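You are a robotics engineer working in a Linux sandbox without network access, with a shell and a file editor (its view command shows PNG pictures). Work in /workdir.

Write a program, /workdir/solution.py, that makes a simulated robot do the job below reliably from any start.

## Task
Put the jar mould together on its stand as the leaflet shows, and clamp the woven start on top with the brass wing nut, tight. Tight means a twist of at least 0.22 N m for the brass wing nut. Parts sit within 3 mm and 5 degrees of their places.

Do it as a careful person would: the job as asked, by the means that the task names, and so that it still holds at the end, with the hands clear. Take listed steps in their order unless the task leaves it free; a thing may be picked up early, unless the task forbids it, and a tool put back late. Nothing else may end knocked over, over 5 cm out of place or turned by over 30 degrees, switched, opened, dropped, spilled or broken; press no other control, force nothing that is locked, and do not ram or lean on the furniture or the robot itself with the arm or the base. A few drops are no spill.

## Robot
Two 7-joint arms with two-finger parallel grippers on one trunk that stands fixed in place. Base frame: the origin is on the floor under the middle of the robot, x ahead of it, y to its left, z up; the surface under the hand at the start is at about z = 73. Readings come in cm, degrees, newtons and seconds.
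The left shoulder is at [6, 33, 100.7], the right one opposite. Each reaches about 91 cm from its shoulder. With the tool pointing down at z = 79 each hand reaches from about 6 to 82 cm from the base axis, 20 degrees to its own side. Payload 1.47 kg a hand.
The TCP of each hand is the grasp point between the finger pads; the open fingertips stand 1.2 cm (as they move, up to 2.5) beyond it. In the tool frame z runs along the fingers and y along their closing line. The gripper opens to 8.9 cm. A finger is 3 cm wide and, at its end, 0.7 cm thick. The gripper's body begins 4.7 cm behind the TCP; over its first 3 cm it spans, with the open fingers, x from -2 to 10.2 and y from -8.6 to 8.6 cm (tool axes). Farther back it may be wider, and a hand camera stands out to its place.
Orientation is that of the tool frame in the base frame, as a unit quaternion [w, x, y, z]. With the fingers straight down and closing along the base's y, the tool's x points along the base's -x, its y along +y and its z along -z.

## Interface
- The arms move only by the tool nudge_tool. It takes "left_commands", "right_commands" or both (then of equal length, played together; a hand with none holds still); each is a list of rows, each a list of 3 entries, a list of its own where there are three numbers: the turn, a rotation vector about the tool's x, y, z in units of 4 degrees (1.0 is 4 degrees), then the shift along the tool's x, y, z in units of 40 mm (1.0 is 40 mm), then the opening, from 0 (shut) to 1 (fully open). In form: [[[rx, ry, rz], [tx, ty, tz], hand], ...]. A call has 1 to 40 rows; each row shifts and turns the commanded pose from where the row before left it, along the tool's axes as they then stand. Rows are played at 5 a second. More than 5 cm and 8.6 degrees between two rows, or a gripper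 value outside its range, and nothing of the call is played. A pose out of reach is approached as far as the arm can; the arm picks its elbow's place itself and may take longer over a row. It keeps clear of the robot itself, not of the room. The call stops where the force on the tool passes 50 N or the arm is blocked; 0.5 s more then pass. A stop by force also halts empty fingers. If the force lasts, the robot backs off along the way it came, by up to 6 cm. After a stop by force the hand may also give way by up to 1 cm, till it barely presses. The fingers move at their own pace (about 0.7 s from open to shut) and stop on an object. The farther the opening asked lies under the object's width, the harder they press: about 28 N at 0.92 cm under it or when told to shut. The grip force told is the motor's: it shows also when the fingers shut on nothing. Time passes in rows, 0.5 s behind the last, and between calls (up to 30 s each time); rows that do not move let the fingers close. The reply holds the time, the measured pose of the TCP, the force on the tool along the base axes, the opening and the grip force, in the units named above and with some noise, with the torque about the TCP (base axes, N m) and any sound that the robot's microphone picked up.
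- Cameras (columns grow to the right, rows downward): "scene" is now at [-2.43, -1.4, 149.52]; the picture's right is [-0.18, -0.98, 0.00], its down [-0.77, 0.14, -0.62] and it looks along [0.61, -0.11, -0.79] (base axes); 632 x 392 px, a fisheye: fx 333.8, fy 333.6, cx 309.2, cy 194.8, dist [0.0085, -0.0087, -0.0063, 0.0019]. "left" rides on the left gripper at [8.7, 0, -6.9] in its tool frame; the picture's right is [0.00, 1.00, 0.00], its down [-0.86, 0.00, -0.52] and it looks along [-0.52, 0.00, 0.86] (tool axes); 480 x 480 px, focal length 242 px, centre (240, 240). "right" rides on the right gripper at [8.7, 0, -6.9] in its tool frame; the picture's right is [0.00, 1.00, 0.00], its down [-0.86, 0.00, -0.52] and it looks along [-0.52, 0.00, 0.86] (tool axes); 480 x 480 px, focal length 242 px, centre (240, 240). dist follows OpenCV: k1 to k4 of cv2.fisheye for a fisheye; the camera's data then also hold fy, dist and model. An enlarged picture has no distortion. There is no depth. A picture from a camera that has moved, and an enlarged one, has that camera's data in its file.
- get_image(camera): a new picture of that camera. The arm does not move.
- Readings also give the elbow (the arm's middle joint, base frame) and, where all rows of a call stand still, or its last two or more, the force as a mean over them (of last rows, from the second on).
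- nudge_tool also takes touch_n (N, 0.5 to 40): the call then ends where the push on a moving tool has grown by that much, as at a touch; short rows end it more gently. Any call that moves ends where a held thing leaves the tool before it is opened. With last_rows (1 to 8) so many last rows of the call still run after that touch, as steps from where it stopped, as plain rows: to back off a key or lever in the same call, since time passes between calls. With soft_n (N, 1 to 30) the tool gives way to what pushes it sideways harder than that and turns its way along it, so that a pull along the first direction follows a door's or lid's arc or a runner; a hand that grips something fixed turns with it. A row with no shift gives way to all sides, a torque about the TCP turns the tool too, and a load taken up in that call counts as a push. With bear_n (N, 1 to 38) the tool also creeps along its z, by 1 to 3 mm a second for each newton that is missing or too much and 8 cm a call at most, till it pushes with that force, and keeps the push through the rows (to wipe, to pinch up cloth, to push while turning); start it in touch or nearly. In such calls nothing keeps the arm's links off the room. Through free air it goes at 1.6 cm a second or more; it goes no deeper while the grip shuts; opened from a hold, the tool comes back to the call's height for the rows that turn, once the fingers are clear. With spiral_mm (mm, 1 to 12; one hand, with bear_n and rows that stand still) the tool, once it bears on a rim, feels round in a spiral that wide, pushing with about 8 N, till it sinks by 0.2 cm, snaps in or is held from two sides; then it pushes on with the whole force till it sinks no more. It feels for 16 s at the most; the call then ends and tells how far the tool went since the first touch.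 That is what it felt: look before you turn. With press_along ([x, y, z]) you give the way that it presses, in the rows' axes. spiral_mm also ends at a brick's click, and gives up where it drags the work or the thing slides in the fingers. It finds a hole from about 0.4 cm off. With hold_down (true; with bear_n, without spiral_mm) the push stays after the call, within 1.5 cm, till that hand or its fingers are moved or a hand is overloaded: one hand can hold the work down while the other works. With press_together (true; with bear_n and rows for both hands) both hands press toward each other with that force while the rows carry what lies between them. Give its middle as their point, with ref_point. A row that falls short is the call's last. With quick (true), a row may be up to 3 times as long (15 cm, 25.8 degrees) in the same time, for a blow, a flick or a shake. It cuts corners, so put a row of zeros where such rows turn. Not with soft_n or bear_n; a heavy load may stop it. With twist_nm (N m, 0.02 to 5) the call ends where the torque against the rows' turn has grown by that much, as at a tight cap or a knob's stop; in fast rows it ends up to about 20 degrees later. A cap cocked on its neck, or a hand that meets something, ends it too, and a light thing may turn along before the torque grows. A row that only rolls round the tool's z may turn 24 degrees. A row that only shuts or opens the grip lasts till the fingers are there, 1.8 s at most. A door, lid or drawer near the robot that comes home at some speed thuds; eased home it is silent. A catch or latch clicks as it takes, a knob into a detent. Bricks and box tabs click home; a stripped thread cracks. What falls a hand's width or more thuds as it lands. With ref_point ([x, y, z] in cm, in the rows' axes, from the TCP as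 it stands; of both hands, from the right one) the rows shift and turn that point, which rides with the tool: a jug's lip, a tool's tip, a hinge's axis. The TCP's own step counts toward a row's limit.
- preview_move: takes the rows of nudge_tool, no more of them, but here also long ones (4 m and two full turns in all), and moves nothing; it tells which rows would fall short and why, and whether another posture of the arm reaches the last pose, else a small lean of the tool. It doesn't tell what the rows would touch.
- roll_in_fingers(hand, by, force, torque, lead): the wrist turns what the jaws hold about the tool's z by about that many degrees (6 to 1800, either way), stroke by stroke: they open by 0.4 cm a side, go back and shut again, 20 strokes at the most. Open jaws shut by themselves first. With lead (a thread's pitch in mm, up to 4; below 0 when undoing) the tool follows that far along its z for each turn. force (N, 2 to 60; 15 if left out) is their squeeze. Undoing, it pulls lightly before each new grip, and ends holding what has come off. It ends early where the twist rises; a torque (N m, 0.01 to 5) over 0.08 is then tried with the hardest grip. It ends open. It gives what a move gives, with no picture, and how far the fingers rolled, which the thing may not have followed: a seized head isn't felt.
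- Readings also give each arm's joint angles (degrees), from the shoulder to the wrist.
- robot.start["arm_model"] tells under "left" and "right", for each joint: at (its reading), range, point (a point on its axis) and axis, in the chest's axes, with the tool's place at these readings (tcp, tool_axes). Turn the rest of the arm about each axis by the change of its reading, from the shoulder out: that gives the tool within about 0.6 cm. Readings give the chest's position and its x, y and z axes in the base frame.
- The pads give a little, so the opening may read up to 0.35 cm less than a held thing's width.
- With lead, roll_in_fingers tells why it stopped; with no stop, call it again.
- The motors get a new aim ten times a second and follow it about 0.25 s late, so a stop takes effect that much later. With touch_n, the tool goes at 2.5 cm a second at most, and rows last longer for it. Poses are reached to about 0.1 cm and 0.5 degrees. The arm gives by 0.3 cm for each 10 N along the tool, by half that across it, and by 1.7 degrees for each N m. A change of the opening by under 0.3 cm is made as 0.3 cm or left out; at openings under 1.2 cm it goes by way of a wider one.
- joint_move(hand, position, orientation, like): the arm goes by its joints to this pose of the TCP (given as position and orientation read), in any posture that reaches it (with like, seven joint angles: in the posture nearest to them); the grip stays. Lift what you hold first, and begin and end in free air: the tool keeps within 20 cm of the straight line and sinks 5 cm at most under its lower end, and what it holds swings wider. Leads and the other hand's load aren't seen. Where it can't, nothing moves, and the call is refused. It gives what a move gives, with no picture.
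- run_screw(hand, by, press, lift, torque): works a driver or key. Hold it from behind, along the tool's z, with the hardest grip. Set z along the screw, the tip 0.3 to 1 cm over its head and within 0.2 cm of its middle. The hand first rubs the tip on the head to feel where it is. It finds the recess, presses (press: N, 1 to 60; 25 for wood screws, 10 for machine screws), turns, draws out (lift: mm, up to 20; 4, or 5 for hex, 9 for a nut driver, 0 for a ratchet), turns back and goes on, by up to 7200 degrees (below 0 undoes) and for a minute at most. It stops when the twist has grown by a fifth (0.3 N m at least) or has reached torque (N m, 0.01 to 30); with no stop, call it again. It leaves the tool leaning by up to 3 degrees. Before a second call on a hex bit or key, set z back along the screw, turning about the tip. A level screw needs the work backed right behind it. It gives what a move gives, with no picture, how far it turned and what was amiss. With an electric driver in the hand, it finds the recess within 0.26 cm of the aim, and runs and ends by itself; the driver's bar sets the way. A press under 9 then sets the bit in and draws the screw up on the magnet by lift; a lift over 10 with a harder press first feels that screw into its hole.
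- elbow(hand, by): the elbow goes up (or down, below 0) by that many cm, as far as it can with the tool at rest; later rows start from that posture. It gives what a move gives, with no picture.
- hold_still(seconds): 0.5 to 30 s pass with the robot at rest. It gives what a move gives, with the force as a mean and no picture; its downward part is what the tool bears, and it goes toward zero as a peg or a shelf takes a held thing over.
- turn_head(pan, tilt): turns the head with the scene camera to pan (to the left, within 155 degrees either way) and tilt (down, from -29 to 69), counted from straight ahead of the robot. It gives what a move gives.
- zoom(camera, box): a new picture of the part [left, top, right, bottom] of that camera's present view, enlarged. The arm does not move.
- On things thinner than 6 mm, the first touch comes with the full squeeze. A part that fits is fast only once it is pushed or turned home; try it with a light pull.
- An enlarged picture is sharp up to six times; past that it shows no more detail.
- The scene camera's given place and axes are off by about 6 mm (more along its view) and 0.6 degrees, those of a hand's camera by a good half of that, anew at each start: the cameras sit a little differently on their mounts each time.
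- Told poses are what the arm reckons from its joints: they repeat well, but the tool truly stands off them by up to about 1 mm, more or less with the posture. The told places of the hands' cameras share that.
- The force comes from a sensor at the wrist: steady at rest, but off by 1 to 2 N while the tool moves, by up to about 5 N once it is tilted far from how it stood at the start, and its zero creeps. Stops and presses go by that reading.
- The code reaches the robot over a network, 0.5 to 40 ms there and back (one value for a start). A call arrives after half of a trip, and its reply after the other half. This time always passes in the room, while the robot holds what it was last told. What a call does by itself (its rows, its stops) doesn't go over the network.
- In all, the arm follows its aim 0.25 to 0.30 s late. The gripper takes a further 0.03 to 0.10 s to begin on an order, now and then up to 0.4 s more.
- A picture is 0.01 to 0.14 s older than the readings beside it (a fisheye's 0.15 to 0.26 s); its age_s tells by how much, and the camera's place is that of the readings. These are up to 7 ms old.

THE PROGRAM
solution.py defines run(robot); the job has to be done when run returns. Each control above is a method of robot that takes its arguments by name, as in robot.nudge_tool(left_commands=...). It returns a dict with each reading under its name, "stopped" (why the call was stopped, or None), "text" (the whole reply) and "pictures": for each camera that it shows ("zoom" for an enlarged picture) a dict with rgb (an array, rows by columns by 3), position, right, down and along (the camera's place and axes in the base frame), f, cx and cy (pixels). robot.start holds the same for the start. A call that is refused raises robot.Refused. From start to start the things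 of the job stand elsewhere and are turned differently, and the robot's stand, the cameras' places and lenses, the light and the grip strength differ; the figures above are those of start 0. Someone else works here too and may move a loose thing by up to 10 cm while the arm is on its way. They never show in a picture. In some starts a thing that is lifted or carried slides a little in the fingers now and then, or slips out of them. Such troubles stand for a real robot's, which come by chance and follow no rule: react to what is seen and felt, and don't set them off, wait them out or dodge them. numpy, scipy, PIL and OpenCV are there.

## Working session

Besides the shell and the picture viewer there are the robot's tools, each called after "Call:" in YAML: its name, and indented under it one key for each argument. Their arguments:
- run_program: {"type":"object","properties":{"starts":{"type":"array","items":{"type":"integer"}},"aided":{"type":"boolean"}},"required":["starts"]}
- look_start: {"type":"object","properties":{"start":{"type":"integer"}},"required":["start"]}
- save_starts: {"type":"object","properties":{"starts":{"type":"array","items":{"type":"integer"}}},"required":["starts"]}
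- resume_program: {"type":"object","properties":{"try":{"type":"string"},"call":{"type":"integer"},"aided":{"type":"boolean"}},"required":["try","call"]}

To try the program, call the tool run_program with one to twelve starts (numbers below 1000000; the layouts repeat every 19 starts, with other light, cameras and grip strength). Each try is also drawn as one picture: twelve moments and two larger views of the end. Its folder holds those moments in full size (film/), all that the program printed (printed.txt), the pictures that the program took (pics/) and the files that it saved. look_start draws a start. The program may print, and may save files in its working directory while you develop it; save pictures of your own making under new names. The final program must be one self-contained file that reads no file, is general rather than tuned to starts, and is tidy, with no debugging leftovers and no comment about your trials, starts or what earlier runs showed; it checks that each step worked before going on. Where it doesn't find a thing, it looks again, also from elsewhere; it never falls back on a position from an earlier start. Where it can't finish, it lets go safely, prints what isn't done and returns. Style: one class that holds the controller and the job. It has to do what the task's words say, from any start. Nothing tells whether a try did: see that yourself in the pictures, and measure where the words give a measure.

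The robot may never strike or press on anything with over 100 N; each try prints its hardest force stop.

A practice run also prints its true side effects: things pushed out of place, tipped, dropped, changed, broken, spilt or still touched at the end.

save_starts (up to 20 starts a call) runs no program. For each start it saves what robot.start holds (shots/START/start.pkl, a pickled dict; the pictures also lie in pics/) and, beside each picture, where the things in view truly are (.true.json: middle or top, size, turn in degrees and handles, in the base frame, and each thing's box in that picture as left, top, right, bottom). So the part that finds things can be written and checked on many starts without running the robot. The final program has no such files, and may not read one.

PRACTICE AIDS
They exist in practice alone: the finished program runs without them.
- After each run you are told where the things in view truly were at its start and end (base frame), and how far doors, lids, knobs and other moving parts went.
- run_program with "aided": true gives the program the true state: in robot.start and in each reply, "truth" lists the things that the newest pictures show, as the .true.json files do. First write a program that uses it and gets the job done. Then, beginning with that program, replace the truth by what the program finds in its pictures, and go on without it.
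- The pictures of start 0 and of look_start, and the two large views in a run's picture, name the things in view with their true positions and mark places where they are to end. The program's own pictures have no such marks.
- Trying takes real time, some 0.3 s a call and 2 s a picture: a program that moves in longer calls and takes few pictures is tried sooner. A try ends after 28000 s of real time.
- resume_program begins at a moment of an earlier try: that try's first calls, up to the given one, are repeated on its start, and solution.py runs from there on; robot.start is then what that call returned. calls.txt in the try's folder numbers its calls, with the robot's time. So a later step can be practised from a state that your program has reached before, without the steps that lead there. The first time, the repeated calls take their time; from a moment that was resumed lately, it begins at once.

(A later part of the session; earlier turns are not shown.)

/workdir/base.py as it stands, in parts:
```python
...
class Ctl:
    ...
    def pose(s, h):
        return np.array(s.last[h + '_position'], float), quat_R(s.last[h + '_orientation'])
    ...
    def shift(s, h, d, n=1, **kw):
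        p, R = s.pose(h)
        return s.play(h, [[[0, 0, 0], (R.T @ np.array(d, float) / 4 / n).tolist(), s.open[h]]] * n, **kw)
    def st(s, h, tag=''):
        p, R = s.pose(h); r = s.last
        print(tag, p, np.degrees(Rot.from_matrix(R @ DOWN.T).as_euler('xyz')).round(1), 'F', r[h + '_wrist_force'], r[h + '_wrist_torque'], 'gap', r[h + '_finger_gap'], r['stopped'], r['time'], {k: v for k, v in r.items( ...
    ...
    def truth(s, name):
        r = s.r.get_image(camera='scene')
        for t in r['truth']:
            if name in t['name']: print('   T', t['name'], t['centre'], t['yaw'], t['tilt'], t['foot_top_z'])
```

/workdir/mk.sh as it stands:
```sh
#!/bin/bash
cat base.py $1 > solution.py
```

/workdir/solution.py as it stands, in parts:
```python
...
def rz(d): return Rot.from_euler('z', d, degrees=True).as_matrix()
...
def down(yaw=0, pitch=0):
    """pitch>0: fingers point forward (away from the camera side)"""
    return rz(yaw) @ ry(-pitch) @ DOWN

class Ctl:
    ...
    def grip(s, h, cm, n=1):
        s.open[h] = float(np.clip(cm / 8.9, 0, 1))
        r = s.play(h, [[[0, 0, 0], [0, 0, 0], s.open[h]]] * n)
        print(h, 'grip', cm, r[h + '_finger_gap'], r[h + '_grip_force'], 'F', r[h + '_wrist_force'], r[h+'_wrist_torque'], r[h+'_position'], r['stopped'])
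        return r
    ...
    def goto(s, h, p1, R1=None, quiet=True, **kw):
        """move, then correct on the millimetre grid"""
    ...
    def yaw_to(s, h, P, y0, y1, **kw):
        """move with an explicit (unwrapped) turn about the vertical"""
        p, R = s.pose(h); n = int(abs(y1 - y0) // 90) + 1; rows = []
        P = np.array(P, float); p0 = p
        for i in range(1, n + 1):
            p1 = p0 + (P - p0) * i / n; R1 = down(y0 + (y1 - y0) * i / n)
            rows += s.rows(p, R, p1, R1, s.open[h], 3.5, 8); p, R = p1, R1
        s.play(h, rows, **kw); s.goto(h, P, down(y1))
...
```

```bash
cd /workdir && cat geo.py && cat shapefit.py && cat sf4.py && cat mont.py
```

```text
import numpy as np, cv2, json
from scipy.spatial import ConvexHull
from scipy.spatial.transform import Rotation as Rot

def pose(p=(0, 0, 0), R=np.eye(3)):
    T = np.eye(4); T[:3, :3] = R; T[:3, 3] = p
    return T
def turn(axis, deg):
    return pose(R=Rot.from_euler(axis, deg, degrees=True).as_matrix())
def apply(T, P):
    return np.asarray(P, float) @ T[:3, :3].T + T[:3, 3]
inv = np.linalg.inv

class Solid:
    def __init__(s, V):
        hull = ConvexHull(V); s.V = V = np.asarray(V, float)
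        N = hull.equations[:, :3]
        s.planes = hull.equations[np.unique(hull.equations.round(4), axis=0, return_index=True)[1]]
        E = [(np.delete(hull.simplices[i], k), i, j) for i, nb in enumerate(hull.neighbors) for k, j in enumerate(nb) if i < j and N[i] @ N[j] < 1 - 1e-7]
        s.ends = V[np.array([e[0] for e in E])]
        s.n1, s.n2 = N[[e[1] for e in E]], N[[e[2] for e in E]]
        s.sharp = (s.n1 * s.n2).sum(1) < 0.85
    def outline(s, eye):
        v = eye - s.ends[:, 0]
        f1, f2 = (s.n1 * v).sum(1) > 0, (s.n2 * v).sum(1) > 0
        return s.ends[(f1 != f2) | (f1 & f2 & s.sharp)]
    def hides(s, P, eye, margin=-0.02):
        a = P @ s.planes[:, :3].T + s.planes[:, 3] - margin
        b = (eye - P) @ s.planes[:, :3].T
        t = -a / np.where(np.abs(b) < 1e-9, 1e-9, b)
        return np.where(b < 0, t, 0).max(1).clip(0) < np.where(b >= 0, t, 1).min(1).clip(None, 1)

def circle(r, z, n=48):
    a = np.arange(n) * 2 * np.pi / n
    return np.c_[r * np.cos(a), r * np.sin(a), np.full(n, float(z))]
def loop(P):
    return np.stack([P, np.roll(P, -1, 0)], 1)
def lathe(prof, n=48):
    return Solid(np.vstack([circle(r, z, n) for r, z in prof]))
def box(x, y, z):
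    return Solid([(a, b, c) for a in x for b in y for c in z])

class Shape:
    def __init__(s, solids, lines=()):
        s.solids = solids; s.lines = np.vstack(lines) if len(lines) else np.zeros((0, 2, 3))
    def edges(s, eye, step):
        E = np.vstack([x.outline(eye) for x in s.solids] + [s.lines])
        d = E[:, 1] - E[:, 0]; L = np.linalg.norm(d, axis=1); cum = np.cumsum(L)
        t = np.arange(step / 2, cum[-1], step); i = np.searchsorted(cum, t)
        return E[i, 1] - d[i] * ((cum[i] - t) / L[i])[:, None], d[i] / L[i, None]
    def hides(s, P, eye, margin=-0.02):
        h = np.zeros(len(P), bool)
        for x in s.solids: h |= x.hides(P, eye, margin)
        return h

def wedge(prof, half, xin, gap=0.0, n=12):
    V = []
    for r, z in prof:
        h = np.radians(half) - np.arcsin(gap / r)
        a = np.linspace(-h, h, n + 1)
        V += [(r * np.cos(t), r * np.sin(t), z) for t in a]
        y = xin * np.tan(np.radians(half)) - gap / np.cos(np.radians(half))
        V += [(xin, y, z), (xin, -y, z)]
    return Solid(V)

class Pic:
    def __init__(s, f):
        f = f[:-4] if f.endswith('.png') else f
        s.name = f; s.img = cv2.imread(f + '.png'); d = json.load(open(f + '.json')); s.d = d
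        s.T0 = pose(d['position'], np.array([d['right'], d['down'], d['along']]).T); s.f = d['f']; s.pp = np.array([d['cx'], d['cy']]); s.T = s.T0
    def set(s, e):
        s.T = s.T0 @ pose(e[:3], Rot.from_rotvec(np.radians(e[3:6])).as_matrix())
    def proj(s, P):
        q = apply(inv(s.T), P)
        return s.pp + s.f * q[..., :2] / q[..., 2:]
    def ray(s, uv):
        uv = np.asarray(uv, float)
        d = np.concatenate([(uv - s.pp) / s.f, np.ones(uv.shape[:-1] + (1,))], -1) @ s.T[:3, :3].T
        return d / np.linalg.norm(d, axis=-1, keepdims=True)
    def onz(s, uv, z):
        d = s.ray(uv); c = s.T[:3, 3]; return c + d * ((z - c[2]) / d[..., 2:])
def draw(pic, items, step=0.1, img=None, col=(255, 255, 0), k=1):
    img = cv2.resize(pic.img, None, fx=k, fy=k, interpolation=cv2.INTER_CUBIC) if img is None else img
    for sh, T in items:
        P, _ = sh.edges(apply(inv(T), pic.T[:3, 3]), step); P = apply(T, P); ok = np.ones(len(P), bool)
        for s2, T2 in items: ok &= ~s2.hides(apply(inv(T2), P), apply(inv(T2), pic.T[:3, 3]))
        for u, v in pic.proj(P[ok]):
            u, v = (u + .5) * k - .5, (v + .5) * k - .5
            if 0 <= u < img.shape[1] - 1 and 0 <= v < img.shape[0] - 1: img[int(round(v)), int(round(u))] = col
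    return img
from geo import *
from scipy.spatial import cKDTree
from scipy.optimize import least_squares
from scipy.ndimage import map_coordinates
def samples(pic, items, step, vis=True, occ=()):
    UV=[];NN=[]
    for sh,T in items:
        P,D=sh.edges(apply(inv(T),pic.T[:3,3]),step); P=apply(T,P); D=D@T[:3,:3].T
        ok=np.ones(len(P),bool)
        if vis:
            for s2,T2 in list(items)+list(occ): ok&=~s2.hides(apply(inv(T2),P),apply(inv(T2),pic.T[:3,3]))
        uv=pic.proj(P); t=pic.proj(P+0.01*D)-uv; t/=np.linalg.norm(t,axis=1,keepdims=True)+1e-12
        ok&=(uv>6).all(1)&(uv<np.array(pic.img.shape[1::-1])-7).all(1)
        UV.append(uv[ok]);NN.append(np.c_[-t[:,1],t[:,0]][ok])
    return np.vstack(UV),np.vstack(NN)
def measure(pic,uv,n,rng):
    if not hasattr(pic,'sm'): pic.sm=cv2.GaussianBlur(np.sqrt(pic.img.astype(np.float32)),(0,0),0.8)
    d=np.arange(-rng-1,rng+1.01,0.5); t=np.c_[n[:,1],-n[:,0]]
    pr=0
    for o in (-2,0,2):
        q=(uv+o*t)[:,None]+d[None,:,None]*n[:,None]
        pr=pr+np.stack([map_coordinates(pic.sm[...,c],[q[...,1],q[...,0]],order=1,mode='nearest') for c in range(3)],-1)/3
    g=np.linalg.norm(pr[:,2:]-pr[:,:-2],axis=-1); d=d[1:-1]
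    k=np.argmax((g*np.exp(-0.5*(d/rng)**2))[:,1:-1],1)+1; i=np.arange(len(k))
    a,b,c=g[i,k-1],g[i,k],g[i,k+1]
    ok=(b>=a)&(b>=c)&(b>0.22)
    off=d[k]+0.25*(a-c)/(a-2*b+c-1e-9)
    return (uv+off[:,None]*n)[ok],n[ok]
def dist(pic,items,m,mn,step=0.04):
    uv,n=samples(pic,items,step,False)
    if len(uv)==0 or len(m)==0: return np.zeros(len(m))
    f=lambda u,n:np.c_[u,8*(n[:,0]**2-n[:,1]**2),16*n[:,0]*n[:,1]]
    _,j=cKDTree(f(uv,n)).query(f(m,mn))
    return ((m-uv[j])*n[j]).sum(1)*np.sign((n[j]*mn).sum(1))
def fit(views, build, P, sig, rounds=(20,12,6,4,3), jit=(0.04,0.1)):
    """views: list of (pic, keys); build(P)->dict key->(Shape,T); P: dict of scalars; sig: prior sigma for the free ones; cam error keys start with cam"""
    names=list(sig); x0=np.array([P[k] for k in names]); x=x0.copy(); sg=np.array([sig[k] for k in names])
    J=np.zeros((len(views),6)); js=np.r_[[jit[0]]*3,[jit[1]]*3]
    def cam(Q,pic): return np.array([Q.get(pic.cam+str(i),0) for i in range(6)])
    for rng in rounds:
        Q=dict(P,**dict(zip(names,x))); M=build(Q); obs=[]
        for i,(pic,keys) in enumerate(views):
            pic.set(cam(Q,pic)+J[i]); uv,n=samples(pic,[M[k] for k in keys],0.15); obs.append(measure(pic,uv,n,rng))
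        for it in range(2):
            Q=dict(P,**dict(zip(names,x))); M=build(Q)
            def res(Q,M,i,dj=0):
                pic,keys=views[i]; pic.set(cam(Q,pic)+J[i]+dj); return dist(pic,[M[k] for k in keys],*obs[i])
            r=[res(Q,M,i) for i in range(len(views))]; N=len(x)+6*len(views); A=[np.zeros((len(a),N)) for a in r]
            for k,nm in enumerate(names):
                h=0.003 if sg[k]<3 else 0.02
                Q2=dict(Q); Q2[nm]+=h; M2=build(Q2) if not nm.startswith('cam') else M
                for i,(pic,keys) in enumerate(views):
                    if nm.startswith('cam'):
                        if nm[:-1]!=pic.cam: continue
                    elif all(np.array_equal(M[q][1],M2[q][1]) and len(M[q][0].lines)==len(M2[q][0].lines) and np.array_equal(M[q][0].lines,M2[q][0].lines) and all(np.array_equal(a.V,b.V) for a,b in zip(M[q][0].solids,M2[q][0].solids)) for q in keys): continue
                    d=(res(Q2,M2,i)-r[i]); d[np.abs(d)>0.6]=0; A[i][:,k]=d/h
            for i in range(len(views)):
                for k in range(6):
                    d=(res(Q,M,i,np.eye(6)[k]*0.003)-r[i]); d[np.abs(d)>0.6]=0; A[i][:,len(x)+6*i+k]=d/0.003
            A=np.vstack(A); r=np.concatenate(r); w=1/(1+(r/(rng/4))**2)/4
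            S=np.r_[sg,np.tile(js,len(views))]; H=A.T@(A*w[:,None])+np.diag(1/S**2)
            dx=-np.linalg.solve(H,A.T@(w*r)+np.r_[x-x0,J.ravel()]/S**2)
            x+=dx[:len(x)]; J+=dx[len(x):].reshape(-1,6)
        print(rng,'med',np.median(np.abs(r)).round(2),len(r),flush=True)
    sd=np.sqrt(np.diag(inv(H)))
    print(', '.join(f'{k}={v:.3f}({s:.3f})' for k,v,s in zip(names,x,sd)))
    Q=dict(P,**dict(zip(names,x))); M=build(Q)
    for i,(pic,keys) in enumerate(views): pic.set(cam(Q,pic)+J[i])
    return Q,M,J
src=open('sf3.py').read()
exec(src.split("P=dict(xin")[0].replace("P['xin']","P['xin'+k]").replace("P['gap']","P['gap'+k]"))
Q=pickle.load(open('Q3.pkl','rb'))
Q.update(H=11.8,zs=9.99,zn=10.0,xinn=2.44,xinw=2.44,gapn=.04,gapw=.04,tl=1.3,z0=75.0)
views=[V('005',i,'camR','n') for i in (53,54,58,59,62,63,67,68,71,72,76,77)]+[V('005',i,'camR','w') for i in (80,81,85,86,94,95,99,100)]
views+=[V('006',i+k,'camL',f'h{j}') for j,i in enumerate((17,21,26,30,36)) for k in (0,1)]
sig=dict(nx=.2,ny=.2,z0=.1,nyaw=1,wx=.2,wy=.2,wyaw=1,hx=.1,hy=.1,hz=.1,hrx=.5,hry=.5,hrz=.5,**{f'camL{i}':.5 for i in range(3)})
sig.update(xinn=.1,xinw=.1,gapn=.05,gapw=.05,an=1,aw=1,rs=.2,rn=.1,H=.1,ten=.05,tl=.1,tx=.1,**{f'r{i}':.1 for i in range(8)})
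Q,M,J=fit(views,build,Q,sig,rounds=(8,6,4,3,3),jit=(.05,.15))
pickle.dump(Q,open('Q4.pkl','wb'))
mont([draw(p,[M[q] for q in k],0.05,k=2)[100:580,250:730] for p,k in [views[i] for i in (21,23,25,29)]],4,'v/a.png',0.8)
import cv2, numpy as np, sys
def mont(files, cols, out, scale=1.0, labels=None):
    ims=[cv2.imread(f) if isinstance(f,str) else f for f in files]
    h=max(i.shape[0] for i in ims); w=max(i.shape[1] for i in ims)
    rows=(len(ims)+cols-1)//cols
    M=np.zeros((rows*h,cols*w,3),np.uint8)
    for k,i in enumerate(ims):
        i=i.copy()
        lab = labels[k] if labels else (files[k].split('/')[-1] if isinstance(files[k],str) else str(k))
        cv2.putText(i,lab,(5,18),0,0.55,(0,255,255),1,cv2.LINE_AA)
        M[k//cols*h:k//cols*h+i.shape[0],k%cols*w:k%cols*w+i.shape[1]]=i
    if scale!=1: M=cv2.resize(M,None,fx=scale,fy=scale,interpolation=cv2.INTER_AREA)
    cv2.imwrite(out,M)
if __name__=='__main__':
    mont(sys.argv[4:],int(sys.argv[2]),sys.argv[1],float(sys.argv[3]))
```

```bash
cd /workdir && ls runs runs/010_start5 runs/010_start5/* | head -80; cat runs/010_start5/calls.txt | cut -c1-260 | sed -n 20,60p
```

```text
runs/010_start5/calls.txt
runs/010_start5/film.png
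runs/010_start5/printed.txt
runs/010_start5/solution.py

runs:
002_start0
003_start0
004_start0
004_start12
004_start9
005_start0
006_start0
007_start0
008_start0
009_start0
010_start5

runs/010_start5:
calls.txt
film
film.png
pics
printed.txt
solution.py

runs/010_start5/film:
00_0s.png
01_13s.png
02_31s.png
03_43s.png
04_60s.png
05_72s.png
06_90s.png
07_101s.png
08_119s.png
09_141s.png
10_168s.png
11_173s.png

runs/010_start5/pics:
000_left.json
000_left.png
000_right.json
000_right.png
000_scene.json
000_scene.png
066_scene.json
066_scene.png
135_scene.json
135_scene.png
140_scene.json
140_scene.png
20 27.6 s nudge_tool
21 30.6 s nudge_tool
22 31.4 s nudge_tool
23 32.3 s nudge_tool
24 33.5 s nudge_tool
25 34.2 s nudge_tool
26 35.6 s nudge_tool
27 36.7 s nudge_tool
28 38.3 s nudge_tool
29 42.8 s nudge_tool
30 43.6 s nudge_tool
31 44.4 s nudge_tool
32 45.1 s nudge_tool
33 46.7 s nudge_tool
34 48.8 s nudge_tool
35 49.8 s nudge_tool
36 51.1 s nudge_tool
37 53.8 s nudge_tool
38 54.5 s nudge_tool
39 55.5 s nudge_tool
40 57.4 s nudge_tool
41 59.0 s nudge_tool
42 59.7 s nudge_tool
43 61.1 s nudge_tool
44 62.5 s nudge_tool
45 64.0 s nudge_tool
46 66.8 s nudge_tool
47 67.6 s nudge_tool
48 69.1 s nudge_tool
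49 71.3 s nudge_tool
50 72.2 s nudge_tool
51 73.6 s nudge_tool
52 76.3 s nudge_tool
53 77.0 s nudge_tool
54 77.1 s get_image
55 80.0 s nudge_tool
56 80.8 s nudge_tool
57 81.9 s nudge_tool
58 83.9 s nudge_tool
59 84.6 s nudge_tool
60 86.2 s nudge_tool
```

```bash
cd /workdir && python3 -c "
import json
for s in (5,):
    d=json.load(open(f'shots/{s}/pics/000_scene.true.json')) if False else None
import glob
print(glob.glob('shots/5/*'), glob.glob('shots/5/*/*'))
"; python3 - <<'E'
import json,glob
f=[x for x in glob.glob('/workdir/shots/5/**/*true.json',recursive=True) if 'scene' in x][0]
d=json.load(open(f))
for t in (d if isinstance(d,list) else d.get('things',d)):
    print(t)
E
```

```text
['shots/5/start.pkl', 'shots/5/pics'] ['shots/5/pics/000_scene.png', 'shots/5/pics/000_left.json', 'shots/5/pics/000_left.png', 'shots/5/pics/000_scene.json', 'shots/5/pics/000_scene.true.json', 'shots/5/pics/000_right.true.json', 'shots/5/pics/000_right.png', 'shots/5/pics/000_left.true.json', 'shots/5/pics/000_right.json']
{'name': 'wide mould stave', 'centre': [53.4, 34.0, 80.3], 'size': [3.8, 7.8, 13.1], 'yaw': -180.0, 'tilt': 0, 'foot_top_z': [73.7, 86.8], 'box': [201, 150, 229, 186]}
{'name': 'narrow key stave', 'centre': [53.5, -19.0, 80.3], 'size': [3.8, 4.4, 13.1], 'yaw': -180.0, 'tilt': 0, 'foot_top_z': [73.7, 86.8], 'box': [395, 164, 416, 199]}
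{'name': 'wide mould stave', 'centre': [53.4, 24.5, 80.3], 'size': [3.8, 7.8, 13.1], 'yaw': -180.0, 'tilt': 0, 'foot_top_z': [73.7, 86.8], 'box': [233, 152, 261, 187]}
{'name': 'narrow key stave', 'centre': [53.5, -28.5, 80.3], 'size': [3.8, 4.4, 13.1], 'yaw': -180.0, 'tilt': 0, 'foot_top_z': [73.7, 86.8], 'box': [428, 168, 450, 202]}
{'name': 'wide mould stave', 'centre': [53.4, 15.0, 80.3], 'size': [3.8, 7.8, 13.1], 'yaw': -180.0, 'tilt': 0, 'foot_top_z': [73.7, 86.8], 'box': [266, 155, 294, 190]}
{'name': 'narrow key stave', 'centre': [53.5, -38.0, 80.3], 'size': [3.8, 4.4, 13.1], 'yaw': -180.0, 'tilt': 0, 'foot_top_z': [73.7, 86.8], 'box': [458, 171, 481, 205]}
{'name': 'round mould core', 'centre': [45.3, 25.5, 78.9], 'size': [4.6, 4.6, 11.8], 'yaw': 117.0, 'tilt': 0, 'foot_top_z': [73.0, 84.9], 'box': [226, 183, 249, 218]}
{'name': 'brass neck hoop', 'centre': [35.9, 5.8, 73.8], 'size': [8.2, 8.2, 1.6], 'yaw': 132.0, 'tilt': 0, 'foot_top_z': [73.0, 74.6], 'box': [291, 232, 324, 264]}
{'name': 'woven jar start', 'centre': [38.0, -22.0, 75.4], 'size': [5.6, 5.6, 0.4], 'yaw': 90.0, 'tilt': 0, 'foot_top_z': [75.2, 75.6], 'box': [405, 236, 427, 256]}
{'name': 'brass wing nut', 'centre': [38.0, -30.5, 75.0], 'size': [4.9, 1.9, 2.3], 'yaw': -90.0, 'tilt': 0, 'foot_top_z': [73.8, 76.1], 'box': [437, 245, 455, 254]}
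{'name': 'split rim peg', 'centre': [37.0, 56.6, 76.4], 'size': [2.3, 1.2, 4.6], 'yaw': 0.0, 'tilt': 0, 'foot_top_z': [74.1, 78.7], 'box': [126, 214, 136, 227]}
```

```bash
cd /workdir && cat > e9.py <<'E'

def run(robot):
    c = Ctl(robot); h = 'left'; c.open[h] = 0
    c.st(h, 'start')
    for i in range(2):
        r = c.shift(h, [0, 0, 3], 3); print(r['text'])
        c.truth('wide')
    robot.get_image(camera='left')
E
./mk.sh e9.py
```

```text
(no output)
```

Call:
resume_program:
  try: "010_start5"
  call: 43
  aided: true

```text
start 5: the program ran to its end; ended at 64 s after 5 calls; force stops 0; side effects: none; picture: runs/011_start5/film.png
truly, at the start (base frame, cm): wide mould stave middle [53.4, 34.0, 80.3], turned -180.0 degrees; narrow key stave middle [53.5, -19.0, 80.3], turned -180.0 degrees; wide mould stave middle [53.4, 24.5, 80.3], turned -180.0 degrees; narrow key stave middle [53.5, -28.5, 80.3], turned -180.0 degrees; wide mould stave middle [53.4, 15.0, 80.3], turned -180.0 degrees; narrow key stave middle [53.5, -38.0, 80.3], turned -180.0 degrees; round mould core middle [45.3, 25.5, 78.9], turned 117.0 degrees; brass neck hoop middle [35.9, 5.8, 73.8], turned 132.0 degrees; woven jar start middle [38.0, -22.0, 75.4], turned 90.0 degrees; brass wing nut middle [38.0, -30.5, 75.0], turned -90.0 degrees; split rim peg middle [37.0, 56.6, 76.4], turned 0.0 degrees
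truly, at the end (base frame, cm): wide mould stave middle [53.4, 34.1, 80.3], turned -179.0 degrees; narrow key stave middle [53.5, -19.0, 80.3], turned -180.0 degrees; wide mould stave middle [52.8, 0.2, 81.7], turned 30.0 degrees; narrow key stave middle [53.5, -28.5, 80.3], turned -180.0 degrees; wide mould stave middle [49.0, -6.4, 81.7], turned -90.0 degrees; narrow key stave middle [53.5, -38.0, 80.3], turned -180.0 degrees; round mould core middle [45.3, 25.5, 78.9], turned 117.0 degrees; brass neck hoop middle [35.9, 5.8, 73.8], turned 132.0 degrees; woven jar start middle [38.0, -22.0, 75.4], turned 90.0 degrees; brass wing nut middle [38.0, -30.5, 75.0], turned -90.0 degrees; split rim peg middle [37.0, 56.6, 76.4], turned 0.0 degrees; split rim peg middle [37.0, 60.0, 76.4], turned 0.0 degrees; split rim peg middle [37.0, 63.4, 76.4], turned 0.0 degrees; vine core ring middle [53.5, 70.0, 74.6], turned -90.0 degrees; split rim peg middle [37.0, 66.8, 76.4], turned 0.0 degrees; split rim peg middle [37.0, 70.2, 76.4], turned 0.0 degrees
2.39, -12.21, 41.3], [38.41, -7.58, 31.6]], 'axis': [[0.0, 0.0, 1.0], [-0.5597, 0.8287, 0.0], [-0.1348, -0.0911, 0.9867], [-0.609, 0.7931, -0.01], [0.7874, 0.6061, 0.112], [-0.61, 0.7924, -0.0001], [-0.0001, -0.0002, -1.0]], 'slides': [False, False, False, False, False, False, False], 'tcp': [38.41, -7.58, 16.62], 'tool_axes': [[-1.0, -0.001, 0.0001], [-0.001, 1.0, -0.0002], [-0.0001, -0.0002, -1.0]]}}}
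time: 62.5
left_position: [54.62, 33.96, 90.81]
left_orientation: [0.002, -0.706, 0.708, -0.001]
left_wrist_force: [0.0, -0.1, -0.1]
left_wrist_torque: [0.01, 0.01, 0.01]
left_finger_gap: 0.0
left_grip_force: 17.8
left_joint angles: [43.8, 9.6, -46.6, 118.9, 8.5, 54.5, -97.6]
left_elbow: [14.72, 29.9, 128.99]
right_position: [30.0, -34.95, 105.02]
right_orientation: [0.0, -0.001, 1.0, 0.0]
right_wrist_force: [0.0, 0.6, 0.1]
right_wrist_torque: [-0.09, 0.0, 0.0]
right_finger_gap: 8.88
right_grip_force: 0.1
right_joint angles: [30.7, -53.1, -21.7, 140.9, -17.2, 90.2, -162.9]
right_elbow: [-10.6, -45.1, 122.2]
left joints allow a turn about the tool's z of: [80.0, -310.0]
chest position: [-0.01, -0.01, 100.69]
chest axes: [[1.0, 0.0, 0.0], [0.0, 1.0, 0.0], [0.0, 0.0, 1.0]]
head pan, tilt: [5.9, 53.1]
stopped in row 3 (left hand): the held thing left the tool; the commanded pose is now the measured one
   T wide mould stave [53.4, 34.1, 80.3] -179.0 0 [73.7, 86.9]
   T wide mould stave [52.8, 0.2, 81.7] 30.0 0 [75.1, 88.2]
   T wide mould stave [49.0, -6.4, 81.7] -90.0 0 [75.1, 88.2]
time: 63.7
left_position: [54.61, 33.99, 93.84]
left_orientation: [0.002, -0.705, 0.709, -0.001]
left_wrist_force: [0.1, -0.1, -0.1]
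left_wrist_torque: [0.01, 0.02, 0.0]
left_finger_gap: 0.0
left_grip_force: 17.6
left_joint angles: [44.1, 6.6, -46.8, 116.4, 5.5, 58.9, -95.5]
left_elbow: [13.61, 30.9, 129.41]
right_position: [30.0, -34.95, 105.02]
right_orientation: [0.0, -0.001, 1.0, 0.0]
right_wrist_force: [-0.2, 0.3, 0.2]
right_wrist_torque: [-0.04, -0.03, 0.0]
right_finger_gap: 8.88
right_grip_force: 0.2
right_joint angles: [30.7, -53.1, -21.7, 140.9, -17.2, 90.2, -162.9]
right_elbow: [-10.6, -45.1, 122.2]
left joints allow a turn about the tool's z of: [80.0, -310.0]
chest position: [-0.01, -0.01, 100.69]
chest axes: [[1.0, 0.0, 0.0], [0.0, 1.0, 0.0], [0.0, 0.0, 1.0]]
head pan, tilt: [5.9, 53.1]
   T wide mould stave [53.4, 34.1, 80.3] -179.0 0 [73.7, 86.8]
   T wide mould stave [52.8, 0.2, 81.7] 30.0 0 [75.1, 88.2]
   T wide mould stave [49.0, -6.4, 81.7] -90.0 0 [75.1, 88.2]
```

```bash
cd /workdir && cat > e10.py <<'E'

def pick(c, h, P, pre, lift=3, shut=0):
    for k in range(4):
        c.grip(h, pre); c.goto(h, P); c.grip(h, shut, 2); c.st(h, 'gripped')
        r = c.shift(h, [0, 0, lift], 3)
        if not r['stopped']: return
        c.st(h, 'SLIP')

def run(robot):
    c = Ctl(robot); S = np.array([49, -2, 76.5])
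    h = 'left'; yaw = 90
    for y, ang, y0, rot in ((34, 150, 90, -30),):
        P = np.array([57.8 - 3.12, y, 86.75 - 1.5 + 2.5])
        pick(c, h, P, 3); c.shift(h, [0, 0, 14], 5)
        u = rz(ang)[:, 0]; Q = S + 3.12 * u + [0, 0, 11.75 + 1.0]
        yaw = y0 + rot
        c.yaw_to(h, Q + [0, 0, 15.5], y0, yaw)
        c.goto(h, Q + [0, 0, 2])
        c.shift(h, [0, 0, -2.3], 8, touch_n=4); c.st(h, 'down')
        c.grip(h, 2.4); c.shift(h, [0, 0, 8], 4); c.st(h, 'up')
    c.yaw_to(h, [35, 30, 105], yaw, 30)
    c.truth('wide')
    h = 'right'; yaw = 0
    for y, ang, y0, rot in ((-19, 90, -90, -90), (-28.5, 210, -90, 30), (-38, 330, -270, 150)):
        P = np.array([57.8 - 3.12, y, 86.75 - 0.95 + 2.5])
        c.yaw_to(h, P + [0, 0, 8], yaw, y0); pick(c, h, P, 3)
        c.shift(h, [0, 0, 14], 5)
        u = rz(ang)[:, 0]; Q = S + 3.12 * u + [0, 0, 11.75 + 1.55]
        yaw = y0 + rot
        c.yaw_to(h, Q + [0, 0, 15.5] + 1.0 * u, y0, yaw)
        c.goto(h, Q + [0, 0, 1.7] + 1.0 * u, touch_n=4); c.st(h, 'beside')
        c.shift(h, -1.0 * u, 3, touch_n=4); c.st(h, 'in')
        c.shift(h, [0, 0, -1.5], 6, touch_n=4); c.st(h, 'down')
        c.grip(h, 2.2); c.shift(h, [0, 0, 8], 4); c.st(h, 'up')
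    c.yaw_to(h, [30, -35, 105], yaw, -30)
    c.truth('stave')
    h = 'left'
    P = np.array([45.3, 25.5, 84.85 - 1.5 + 2.5])
    c.goto(h, P + [0, 0, 8], down(30)); pick(c, h, P, 4.5); c.shift(h, [0, 0, 16], 5)
    Q = S + [0, 0, 11.85 + 1.0]
    c.goto(h, Q + [0, 0, 15.5]); c.st(h, 'over')
    c.truth('core')
E
./mk.sh e10.py; sed -i 's/^def run(robot):$/def run(robot):/' solution.py
```

```text
(no output)
```

Call:
resume_program:
  try: "011_start5"
  call: 47
  aided: true

```text
start 5: the program ran to its end; ended at 193 s after 87 calls; force stops 0; side effects: mould core is still touched; picture: runs/012_start5/film.png
truly, at the start (base frame, cm): wide mould stave middle [53.4, 34.0, 80.3], turned -180.0 degrees; narrow key stave middle [53.5, -19.0, 80.3], turned -180.0 degrees; wide mould stave middle [53.4, 24.5, 80.3], turned -180.0 degrees; narrow key stave middle [53.5, -28.5, 80.3], turned -180.0 degrees; wide mould stave middle [53.4, 15.0, 80.3], turned -180.0 degrees; narrow key stave middle [53.5, -38.0, 80.3], turned -180.0 degrees; round mould core middle [45.3, 25.5, 78.9], turned 117.0 degrees; brass neck hoop middle [35.9, 5.8, 73.8], turned 132.0 degrees; woven jar start middle [38.0, -22.0, 75.4], turned 90.0 degrees; brass wing nut middle [38.0, -30.5, 75.0], turned -90.0 degrees; split rim peg middle [37.0, 56.6, 76.4], turned 0.0 degrees
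truly, at the end (base frame, cm): wide mould stave middle [45.2, 0.2, 81.7], turned 150.0 degrees; narrow key stave middle [49.0, 2.4, 81.7], turned 91.0 degrees; wide mould stave middle [52.8, 0.2, 81.7], turned 30.0 degrees; narrow key stave middle [45.2, -4.2, 81.7], turned -150.0 degrees; wide mould stave middle [49.0, -6.3, 81.7], turned -90.0 degrees; narrow key stave middle [52.8, -4.2, 81.7], turned -30.0 degrees; round mould core middle [49.0, -2.0, 97.9], turned 119.0 degrees; brass neck hoop middle [35.9, 5.8, 73.8], turned 132.0 degrees; woven jar start middle [38.0, -22.0, 75.4], turned 90.0 degrees; brass wing nut middle [38.0, -30.5, 75.0], turned -90.0 degrees; leaflet middle [73.7, -6.0, 86.3], turned -92.0 degrees
.01, -0.01] gap 1.37 None 124.1 
beside [45.49 -4.05 91.61] [ -0.3  -0.2 -60.4] F [0.0, -0.2, -0.6] [0.02, 0.0, -0.01] gap 1.37 None 137.6 
in [46.38 -3.54 91.55] [ -0.3  -0.2 -60.3] F [0.0, 0.4, -0.4] [-0.04, 0.0, -0.02] gap 1.37 None 138.8 
down [46.43 -3.57 90.06] [ -0.3  -0.2 -60.4] F [-0.1, -0.2, -0.6] [0.05, -0.04, 0.0] gap 1.37 None 140.5 
right grip 2.2 2.16 0.2 F [0.0, 0.0, 0.2] [0.0, -0.02, -0.01] [46.43, -3.57, 90.06] None
up [46.37 -3.59 98.02] [ -0.4  -0.2 -60.4] F [-0.2, 0.0, -0.1] [0.0, -0.04, -0.02] gap 2.16 None 143.6 
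right grip 3 2.97 0.0 F [-0.1, 0.0, -0.2] [0.01, -0.02, -0.01] [54.62, -37.94, 96.27] None
right grip 0 1.37 21.7 F [0.0, -0.2, -0.2] [-0.01, 0.0, -0.01] [54.66, -38.04, 88.32] None
gripped [ 54.66 -38.04  88.32] [-0.2  0.  90. ] F [0.0, -0.2, -0.2] [-0.01, 0.0, -0.01] gap 1.37 None 156.2 
beside [52.59 -4.02 91.47] [   0.     0.  -119.7] F [0.3, -0.3, -1.2] [0.04, 0.04, 0.0] gap 1.37 None 171.9 
in [51.79 -3.57 91.41] [-1.000e-01 -1.000e-01 -1.197e+02] F [0.5, -0.4, -0.8] [0.05, 0.08, -0.01] gap 1.37 None 173.2 
down [51.78 -3.48 90.73] [   0.     0.  -119.7] F [0.0, -0.2, 0.7] [-0.01, 0.06, 0.0] gap 1.37 stopped in row 5 (right hand): the force on the tool changed by as much as was asked; the commanded pose now lies on the row's line, as far along as the tool got 174.9 {'stopped in row 5 (right hand)': "the force on the tool changed by as much as was asked; the commanded pose now lies on the row's line, as far along as the tool got"}
right grip 2.2 2.16 0.0 F [0.3, 0.1, 0.6] [-0.03, 0.04, 0.0] [51.78, -3.48, 90.72] None
up [51.75 -3.57 98.74] [   0.     0.  -119.7] F [0.1, -0.1, -0.4] [0.01, 0.01, -0.01] gap 2.16 None 177.2 
   T wide mould stave [45.2, 0.2, 81.7] 150.0 0 [75.1, 88.2]
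   T narrow key stave [49.0, 2.4, 81.7] 91.0 0 [75.1, 88.2]
   T wide mould stave [52.8, 0.2, 81.7] 30.0 0 [75.1, 88.2]
   T narrow key stave [45.2, -4.2, 81.7] -150.0 0 [75.1, 88.2]
   T wide mould stave [49.0, -6.3, 81.7] -90.0 0 [75.1, 88.2]
   T narrow key stave [52.8, -4.2, 81.7] -30.0 0 [75.1, 88.2]
left grip 4.5 4.48 0.2 F [0.1, 0.0, -0.4] [0.0, 0.02, 0.0] [45.31, 25.48, 93.85] None
left grip 0 2.24 21.6 F [0.0, -0.1, -0.2] [0.01, 0.0, 0.01] [45.29, 25.57, 85.88] None
gripped [45.29 25.57 85.88] [-0.1  0.  30.1] F [0.0, -0.1, -0.2] [0.01, 0.0, 0.01] gap 2.24 None 188.1 
over [ 48.99  -2.01 104.81] [-0.1  0.  30.1] F [0.4, -0.2, -0.9] [0.04, 0.05, 0.01] gap 2.24 None 193.4 
   T round mould core [49.0, -2.0, 97.9] 119.0 0 [91.9, 103.8]
```

```bash
cd /workdir && cat > e11.py <<'E'

def run(robot):
    c = Ctl(robot); S = np.array([49, -2, 76.5])
    h = 'left'; c.open[h] = 0
    Q = S + [0, 0, 11.85 + 1.0]
    for off in (0.4, 0.3, 0.2, 0.1):
        c.goto(h, Q + [0, off, 14.0]); 
        r = c.shift(h, [0, 0, -2.5], 10, touch_n=3); c.st(h, 'off %.1f' % off)
        if not r['stopped']: break
        c.shift(h, [0, 0, 1.5], 2)
    p, R = c.pose(h)
    c.goto(h, [Q[0], Q[1], p[2]])
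    r = c.shift(h, [0, 0, Q[2] + 1.7 - p[2]], 10, touch_n=4); c.st(h, 'down')
    c.truth('core')
    c.grip(h, 3.0); c.shift(h, [0, 0, 6], 3)
    c.truth('core')
    c.grip(h, 8.9)
    P = np.array([35.9, 5.8, 73.4 + 1.6])
    c.goto(h, P + [0, 0, 22], down(30)); c.goto(h, P + [0, 0, 6])
    robot.get_image(camera=h)
    c.goto(h, P + [0, 0, 2]); c.goto(h, P, touch_n=3); c.st(h, 'around')
    c.grip(h, 7.5, 2); c.truth('hoop')
    c.shift(h, [0, 0, 3], 3); c.st(h, 'lift'); c.shift(h, [0, 0, 15], 5); c.truth('hoop')
    c.goto(h, [49, -2, 93]); c.truth('hoop')
    robot.get_image(camera=h)
E
./mk.sh e11.py; tail -1 runs/012_start5/calls.txt
```

```text
134 193.4 s get_image
```

Call:
resume_program:
  try: "012_start5"
  call: 134
  aided: true

```text
start 5: the program ran to its end; ended at 215 s after 30 calls; force stops 1, the hardest at 71 N; side effects: mould hoop is still touched; picture: runs/013_start5/film.png
truly, at the start (base frame, cm): wide mould stave middle [53.4, 34.0, 80.3], turned -180.0 degrees; narrow key stave middle [53.5, -19.0, 80.3], turned -180.0 degrees; wide mould stave middle [53.4, 24.5, 80.3], turned -180.0 degrees; narrow key stave middle [53.5, -28.5, 80.3], turned -180.0 degrees; wide mould stave middle [53.4, 15.0, 80.3], turned -180.0 degrees; narrow key stave middle [53.5, -38.0, 80.3], turned -180.0 degrees; round mould core middle [45.3, 25.5, 78.9], turned 117.0 degrees; brass neck hoop middle [35.9, 5.8, 73.8], turned 132.0 degrees; woven jar start middle [38.0, -22.0, 75.4], turned 90.0 degrees; brass wing nut middle [38.0, -30.5, 75.0], turned -90.0 degrees; split rim peg middle [37.0, 56.6, 76.4], turned 0.0 degrees
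truly, at the end (base frame, cm): wide mould stave middle [45.3, 0.2, 81.7], turned 149.0 degrees; narrow key stave middle [45.2, -19.9, 74.8], turned 1.0 degrees; wide mould stave middle [52.8, 0.2, 81.7], turned 30.0 degrees; narrow key stave middle [53.5, -28.5, 80.3], turned -180.0 degrees; wide mould stave middle [49.0, -6.3, 81.7], turned -90.0 degrees; narrow key stave middle [53.5, -38.0, 80.3], turned -180.0 degrees; round mould core middle [49.0, -2.0, 82.3], turned 122.0 degrees; brass neck hoop middle [49.1, -1.9, 91.3], turned 135.0 degrees; woven jar start middle [41.5, -13.7, 73.2], turned 117.0 degrees; brass wing nut middle [38.0, -30.5, 75.0], turned -90.0 degrees; leaflet middle [73.7, -6.0, 86.3], turned -92.0 degrees
off 0.4 [ 49.08  -1.66 100.76] [-0.2  0.1 30.1] F [0.3, -0.9, -1.2] [-0.08, -0.02, 0.01] gap 2.21 None 189.0 {'stops so far': '1, the hardest at 71 N'}
down [48.98 -2.05 91.19] [ 0.   0.  30.1] F [0.3, 0.1, -1.0] [0.04, 0.01, 0.01] gap 2.21 None 195.7 {'stops so far': '1, the hardest at 71 N'}
   T round mould core [49.0, -2.1, 84.2] 120.0 0 [78.3, 90.2]
left grip 3.0 3.0 0.0 F [0.0, -0.2, -0.1] [0.04, 0.01, 0.01] [48.98, -2.05, 91.2] None
   T round mould core [49.0, -2.0, 82.3] 122.0 0 [76.4, 88.2]
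left grip 8.9 8.85 0.1 F [-0.3, -0.1, -0.5] [0.03, -0.02, 0.0] [48.97, -2.05, 97.15] None
around [35.87  5.82 75.01] [ 0.2 -0.1 30.1] F [-0.1, -0.1, -0.2] [0.02, 0.0, 0.02] gap 8.85 None 207.1 {'stops so far': '1, the hardest at 71 N'}
left grip 7.5 8.23 21.8 F [-0.2, 0.3, 1.2] [0.12, 0.06, 0.01] [35.87, 5.82, 75.03] None
   T brass neck hoop [35.9, 5.9, 73.8] 132.0 0 [73.0, 74.6]
lift [35.92  5.8  77.99] [ 0.2 -0.1 30.1] F [0.0, -0.1, -1.1] [0.02, 0.0, 0.0] gap 8.23 None 210.0 {'stops so far': '1, the hardest at 71 N'}
   T brass neck hoop [35.9, 5.9, 91.3] 135.0 0 [90.5, 92.2]
   T brass neck hoop [49.1, -1.9, 91.3] 135.0 0 [90.4, 92.1]
```

```bash
cd /workdir && cat runs/013_start5/printed.txt | cut -c1-200; tail -1 runs/013_start5/calls.txt; ls runs/013_start5/pics
```

```text
off 0.4 [ 49.08  -1.66 100.76] [-0.2  0.1 30.1] F [0.3, -0.9, -1.2] [-0.08, -0.02, 0.01] gap 2.21 None 189.0 {'stops so far': '1, the hardest at 71 N'}
down [48.98 -2.05 91.19] [ 0.   0.  30.1] F [0.3, 0.1, -1.0] [0.04, 0.01, 0.01] gap 2.21 None 195.7 {'stops so far': '1, the hardest at 71 N'}
   T round mould core [49.0, -2.1, 84.2] 120.0 0 [78.3, 90.2]
left grip 3.0 3.0 0.0 F [0.0, -0.2, -0.1] [0.04, 0.01, 0.01] [48.98, -2.05, 91.2] None
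   T round mould core [49.0, -2.0, 82.3] 122.0 0 [76.4, 88.2]
left grip 8.9 8.85 0.1 F [-0.3, -0.1, -0.5] [0.03, -0.02, 0.0] [48.97, -2.05, 97.15] None
around [35.87  5.82 75.01] [ 0.2 -0.1 30.1] F [-0.1, -0.1, -0.2] [0.02, 0.0, 0.02] gap 8.85 None 207.1 {'stops so far': '1, the hardest at 71 N'}
left grip 7.5 8.23 21.8 F [-0.2, 0.3, 1.2] [0.12, 0.06, 0.01] [35.87, 5.82, 75.03] None
   T brass neck hoop [35.9, 5.9, 73.8] 132.0 0 [73.0, 74.6]
lift [35.92  5.8  77.99] [ 0.2 -0.1 30.1] F [0.0, -0.1, -1.1] [0.02, 0.0, 0.0] gap 8.23 None 210.0 {'stops so far': '1, the hardest at 71 N'}
   T brass neck hoop [35.9, 5.9, 91.3] 135.0 0 [90.5, 92.2]
   T brass neck hoop [49.1, -1.9, 91.3] 135.0 0 [90.4, 92.1]
164 215.0 s get_image
163_scene.json
163_scene.png
172_scene.json
172_scene.png
175_scene.json
175_scene.png
181_left.json
181_left.png
187_scene.json
187_scene.png
190_scene.json
190_scene.png
194_scene.json
194_scene.png
195_left.json
195_left.png
```

View /workdir/runs/013_start5/film.png

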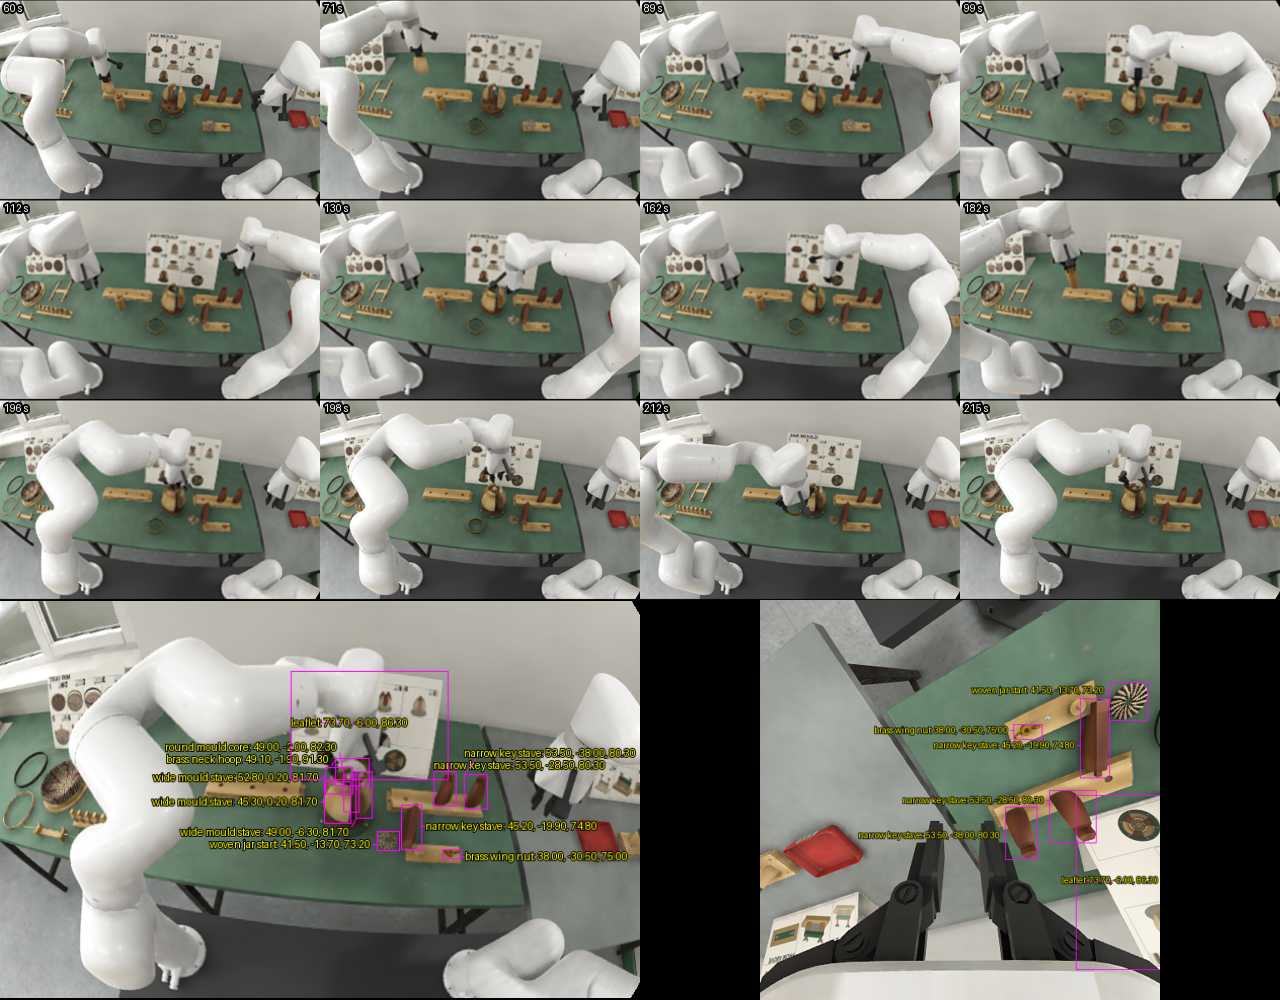

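```bash
cd /workdir && paste <(cut -d' ' -f1-2 runs/012_start5/calls.txt) <(cut -d' ' -f1-2,4 runs/013_start5/calls.txt) | sed -n '40,140p' | awk '{printf "%s | ", $0; if (NR%4==0) print ""}'
```

```text
40 57.4	40 57.4 nudge_tool | 41 59.0	41 59.0 nudge_tool | 42 59.7	42 59.7 nudge_tool | 43 61.1	43 61.1 nudge_tool | 
44 62.2	44 62.2 nudge_tool | 45 62.3	45 62.3 get_image | 46 63.4	46 63.4 nudge_tool | 47 63.5	47 63.5 get_image | 
48 64.4	48 64.4 nudge_tool | 49 65.6	49 65.6 nudge_tool | 50 66.3	50 66.3 nudge_tool | 51 67.1	51 67.1 nudge_tool | 
52 68.2	52 68.2 nudge_tool | 53 69.4	53 69.4 nudge_tool | 54 71.0	54 71.0 nudge_tool | 55 73.9	55 73.9 nudge_tool | 
56 74.6	56 74.6 nudge_tool | 57 76.2	57 76.2 nudge_tool | 58 78.6	58 78.6 nudge_tool | 59 79.5	59 79.5 nudge_tool | 
60 80.9	60 80.9 nudge_tool | 61 83.5	61 83.5 nudge_tool | 62 84.2	62 84.2 nudge_tool | 63 84.2	63 84.2 get_image | 
64 87.2	64 87.2 nudge_tool | 65 87.9	65 87.9 nudge_tool | 66 88.7	66 88.7 nudge_tool | 67 90.0	67 90.0 nudge_tool | 
68 91.2	68 91.2 nudge_tool | 69 92.0	69 92.0 nudge_tool | 70 92.7	70 92.7 nudge_tool | 71 94.1	71 94.1 nudge_tool | 
72 95.2	72 95.2 nudge_tool | 73 96.8	73 95.7 nudge_tool | 74 99.7	74 98.7 nudge_tool | 75 100.5	75 99.5 nudge_tool | 
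76 101.2	76 100.2 nudge_tool | 77 102.0	77 101.0 nudge_tool | 78 108.0	78 102.1 nudge_tool | 79 108.8	79 102.9 nudge_tool | 
80 109.6	80 103.6 nudge_tool | 81 110.7	81 104.8 nudge_tool | 82 112.3	82 106.5 nudge_tool | 83 113.3	83 107.5 nudge_tool | 
84 114.6	84 108.8 nudge_tool | 85 117.7	85 111.8 nudge_tool | 86 118.5	86 112.5 nudge_tool | 87 119.2	87 113.3 nudge_tool | 
88 120.0	88 114.0 nudge_tool | 89 120.9	89 115.0 nudge_tool | 90 122.2	90 116.2 nudge_tool | 91 123.0	91 116.9 nudge_tool | 
92 124.1	92 118.3 nudge_tool | 93 125.3	93 119.4 nudge_tool | 94 126.8	94 121.0 nudge_tool | 95 129.2	95 123.1 nudge_tool | 
96 130.0	96 123.9 nudge_tool | 97 136.1	97 130.0 nudge_tool | 98 136.9	98 130.8 nudge_tool | 99 137.6	99 131.5 nudge_tool | 
100 138.8	100 132.7 nudge_tool | 101 140.5	101 134.4 nudge_tool | 102 141.5	102 135.4 nudge_tool | 103 143.6	103 136.7 nudge_tool | 
104 149.7	104 142.7 nudge_tool | 105 151.3	105 143.4 nudge_tool | 106 152.0	106 144.2 nudge_tool | 107 152.8	107 144.9 nudge_tool | 
108 153.7	108 145.9 nudge_tool | 109 154.9	109 147.1 nudge_tool | 110 156.2	110 148.2 nudge_tool | 111 157.4	111 149.4 nudge_tool | 
112 159.0	112 150.9 nudge_tool | 113 163.5	113 155.5 nudge_tool | 114 164.3	114 156.2 nudge_tool | 115 170.4	115 162.3 nudge_tool | 
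116 171.1	116 163.1 nudge_tool | 117 171.9	117 163.8 nudge_tool | 118 173.2	118 165.0 nudge_tool | 119 174.9	119 166.8 nudge_tool | 
120 175.8	120 167.7 nudge_tool | 121 177.2	121 169.1 nudge_tool | 122 180.3	122 172.1 nudge_tool | 123 181.0	123 172.9 nudge_tool | 
124 181.0	124 172.9 get_image | 125 183.0	125 174.7 nudge_tool | 126 183.7	126 175.4 nudge_tool | 127 184.5	127 176.2 nudge_tool | 
128 185.4	128 177.1 nudge_tool | 129 186.6	129 178.3 nudge_tool | 130 188.1	130 179.6 nudge_tool | 131 189.3	131 180.8 nudge_tool | 
132 190.8	132 182.3 nudge_tool | 133 193.4	133 184.9 nudge_tool | 134 193.4	134 184.9 get_image | 	135 185.7 nudge_tool | 
	136 186.4 nudge_tool | 	137 189.0 nudge_tool | 	138 189.8 nudge_tool | 	139 190.5 nudge_tool | 
	140 191.3 nudge_tool | 
```

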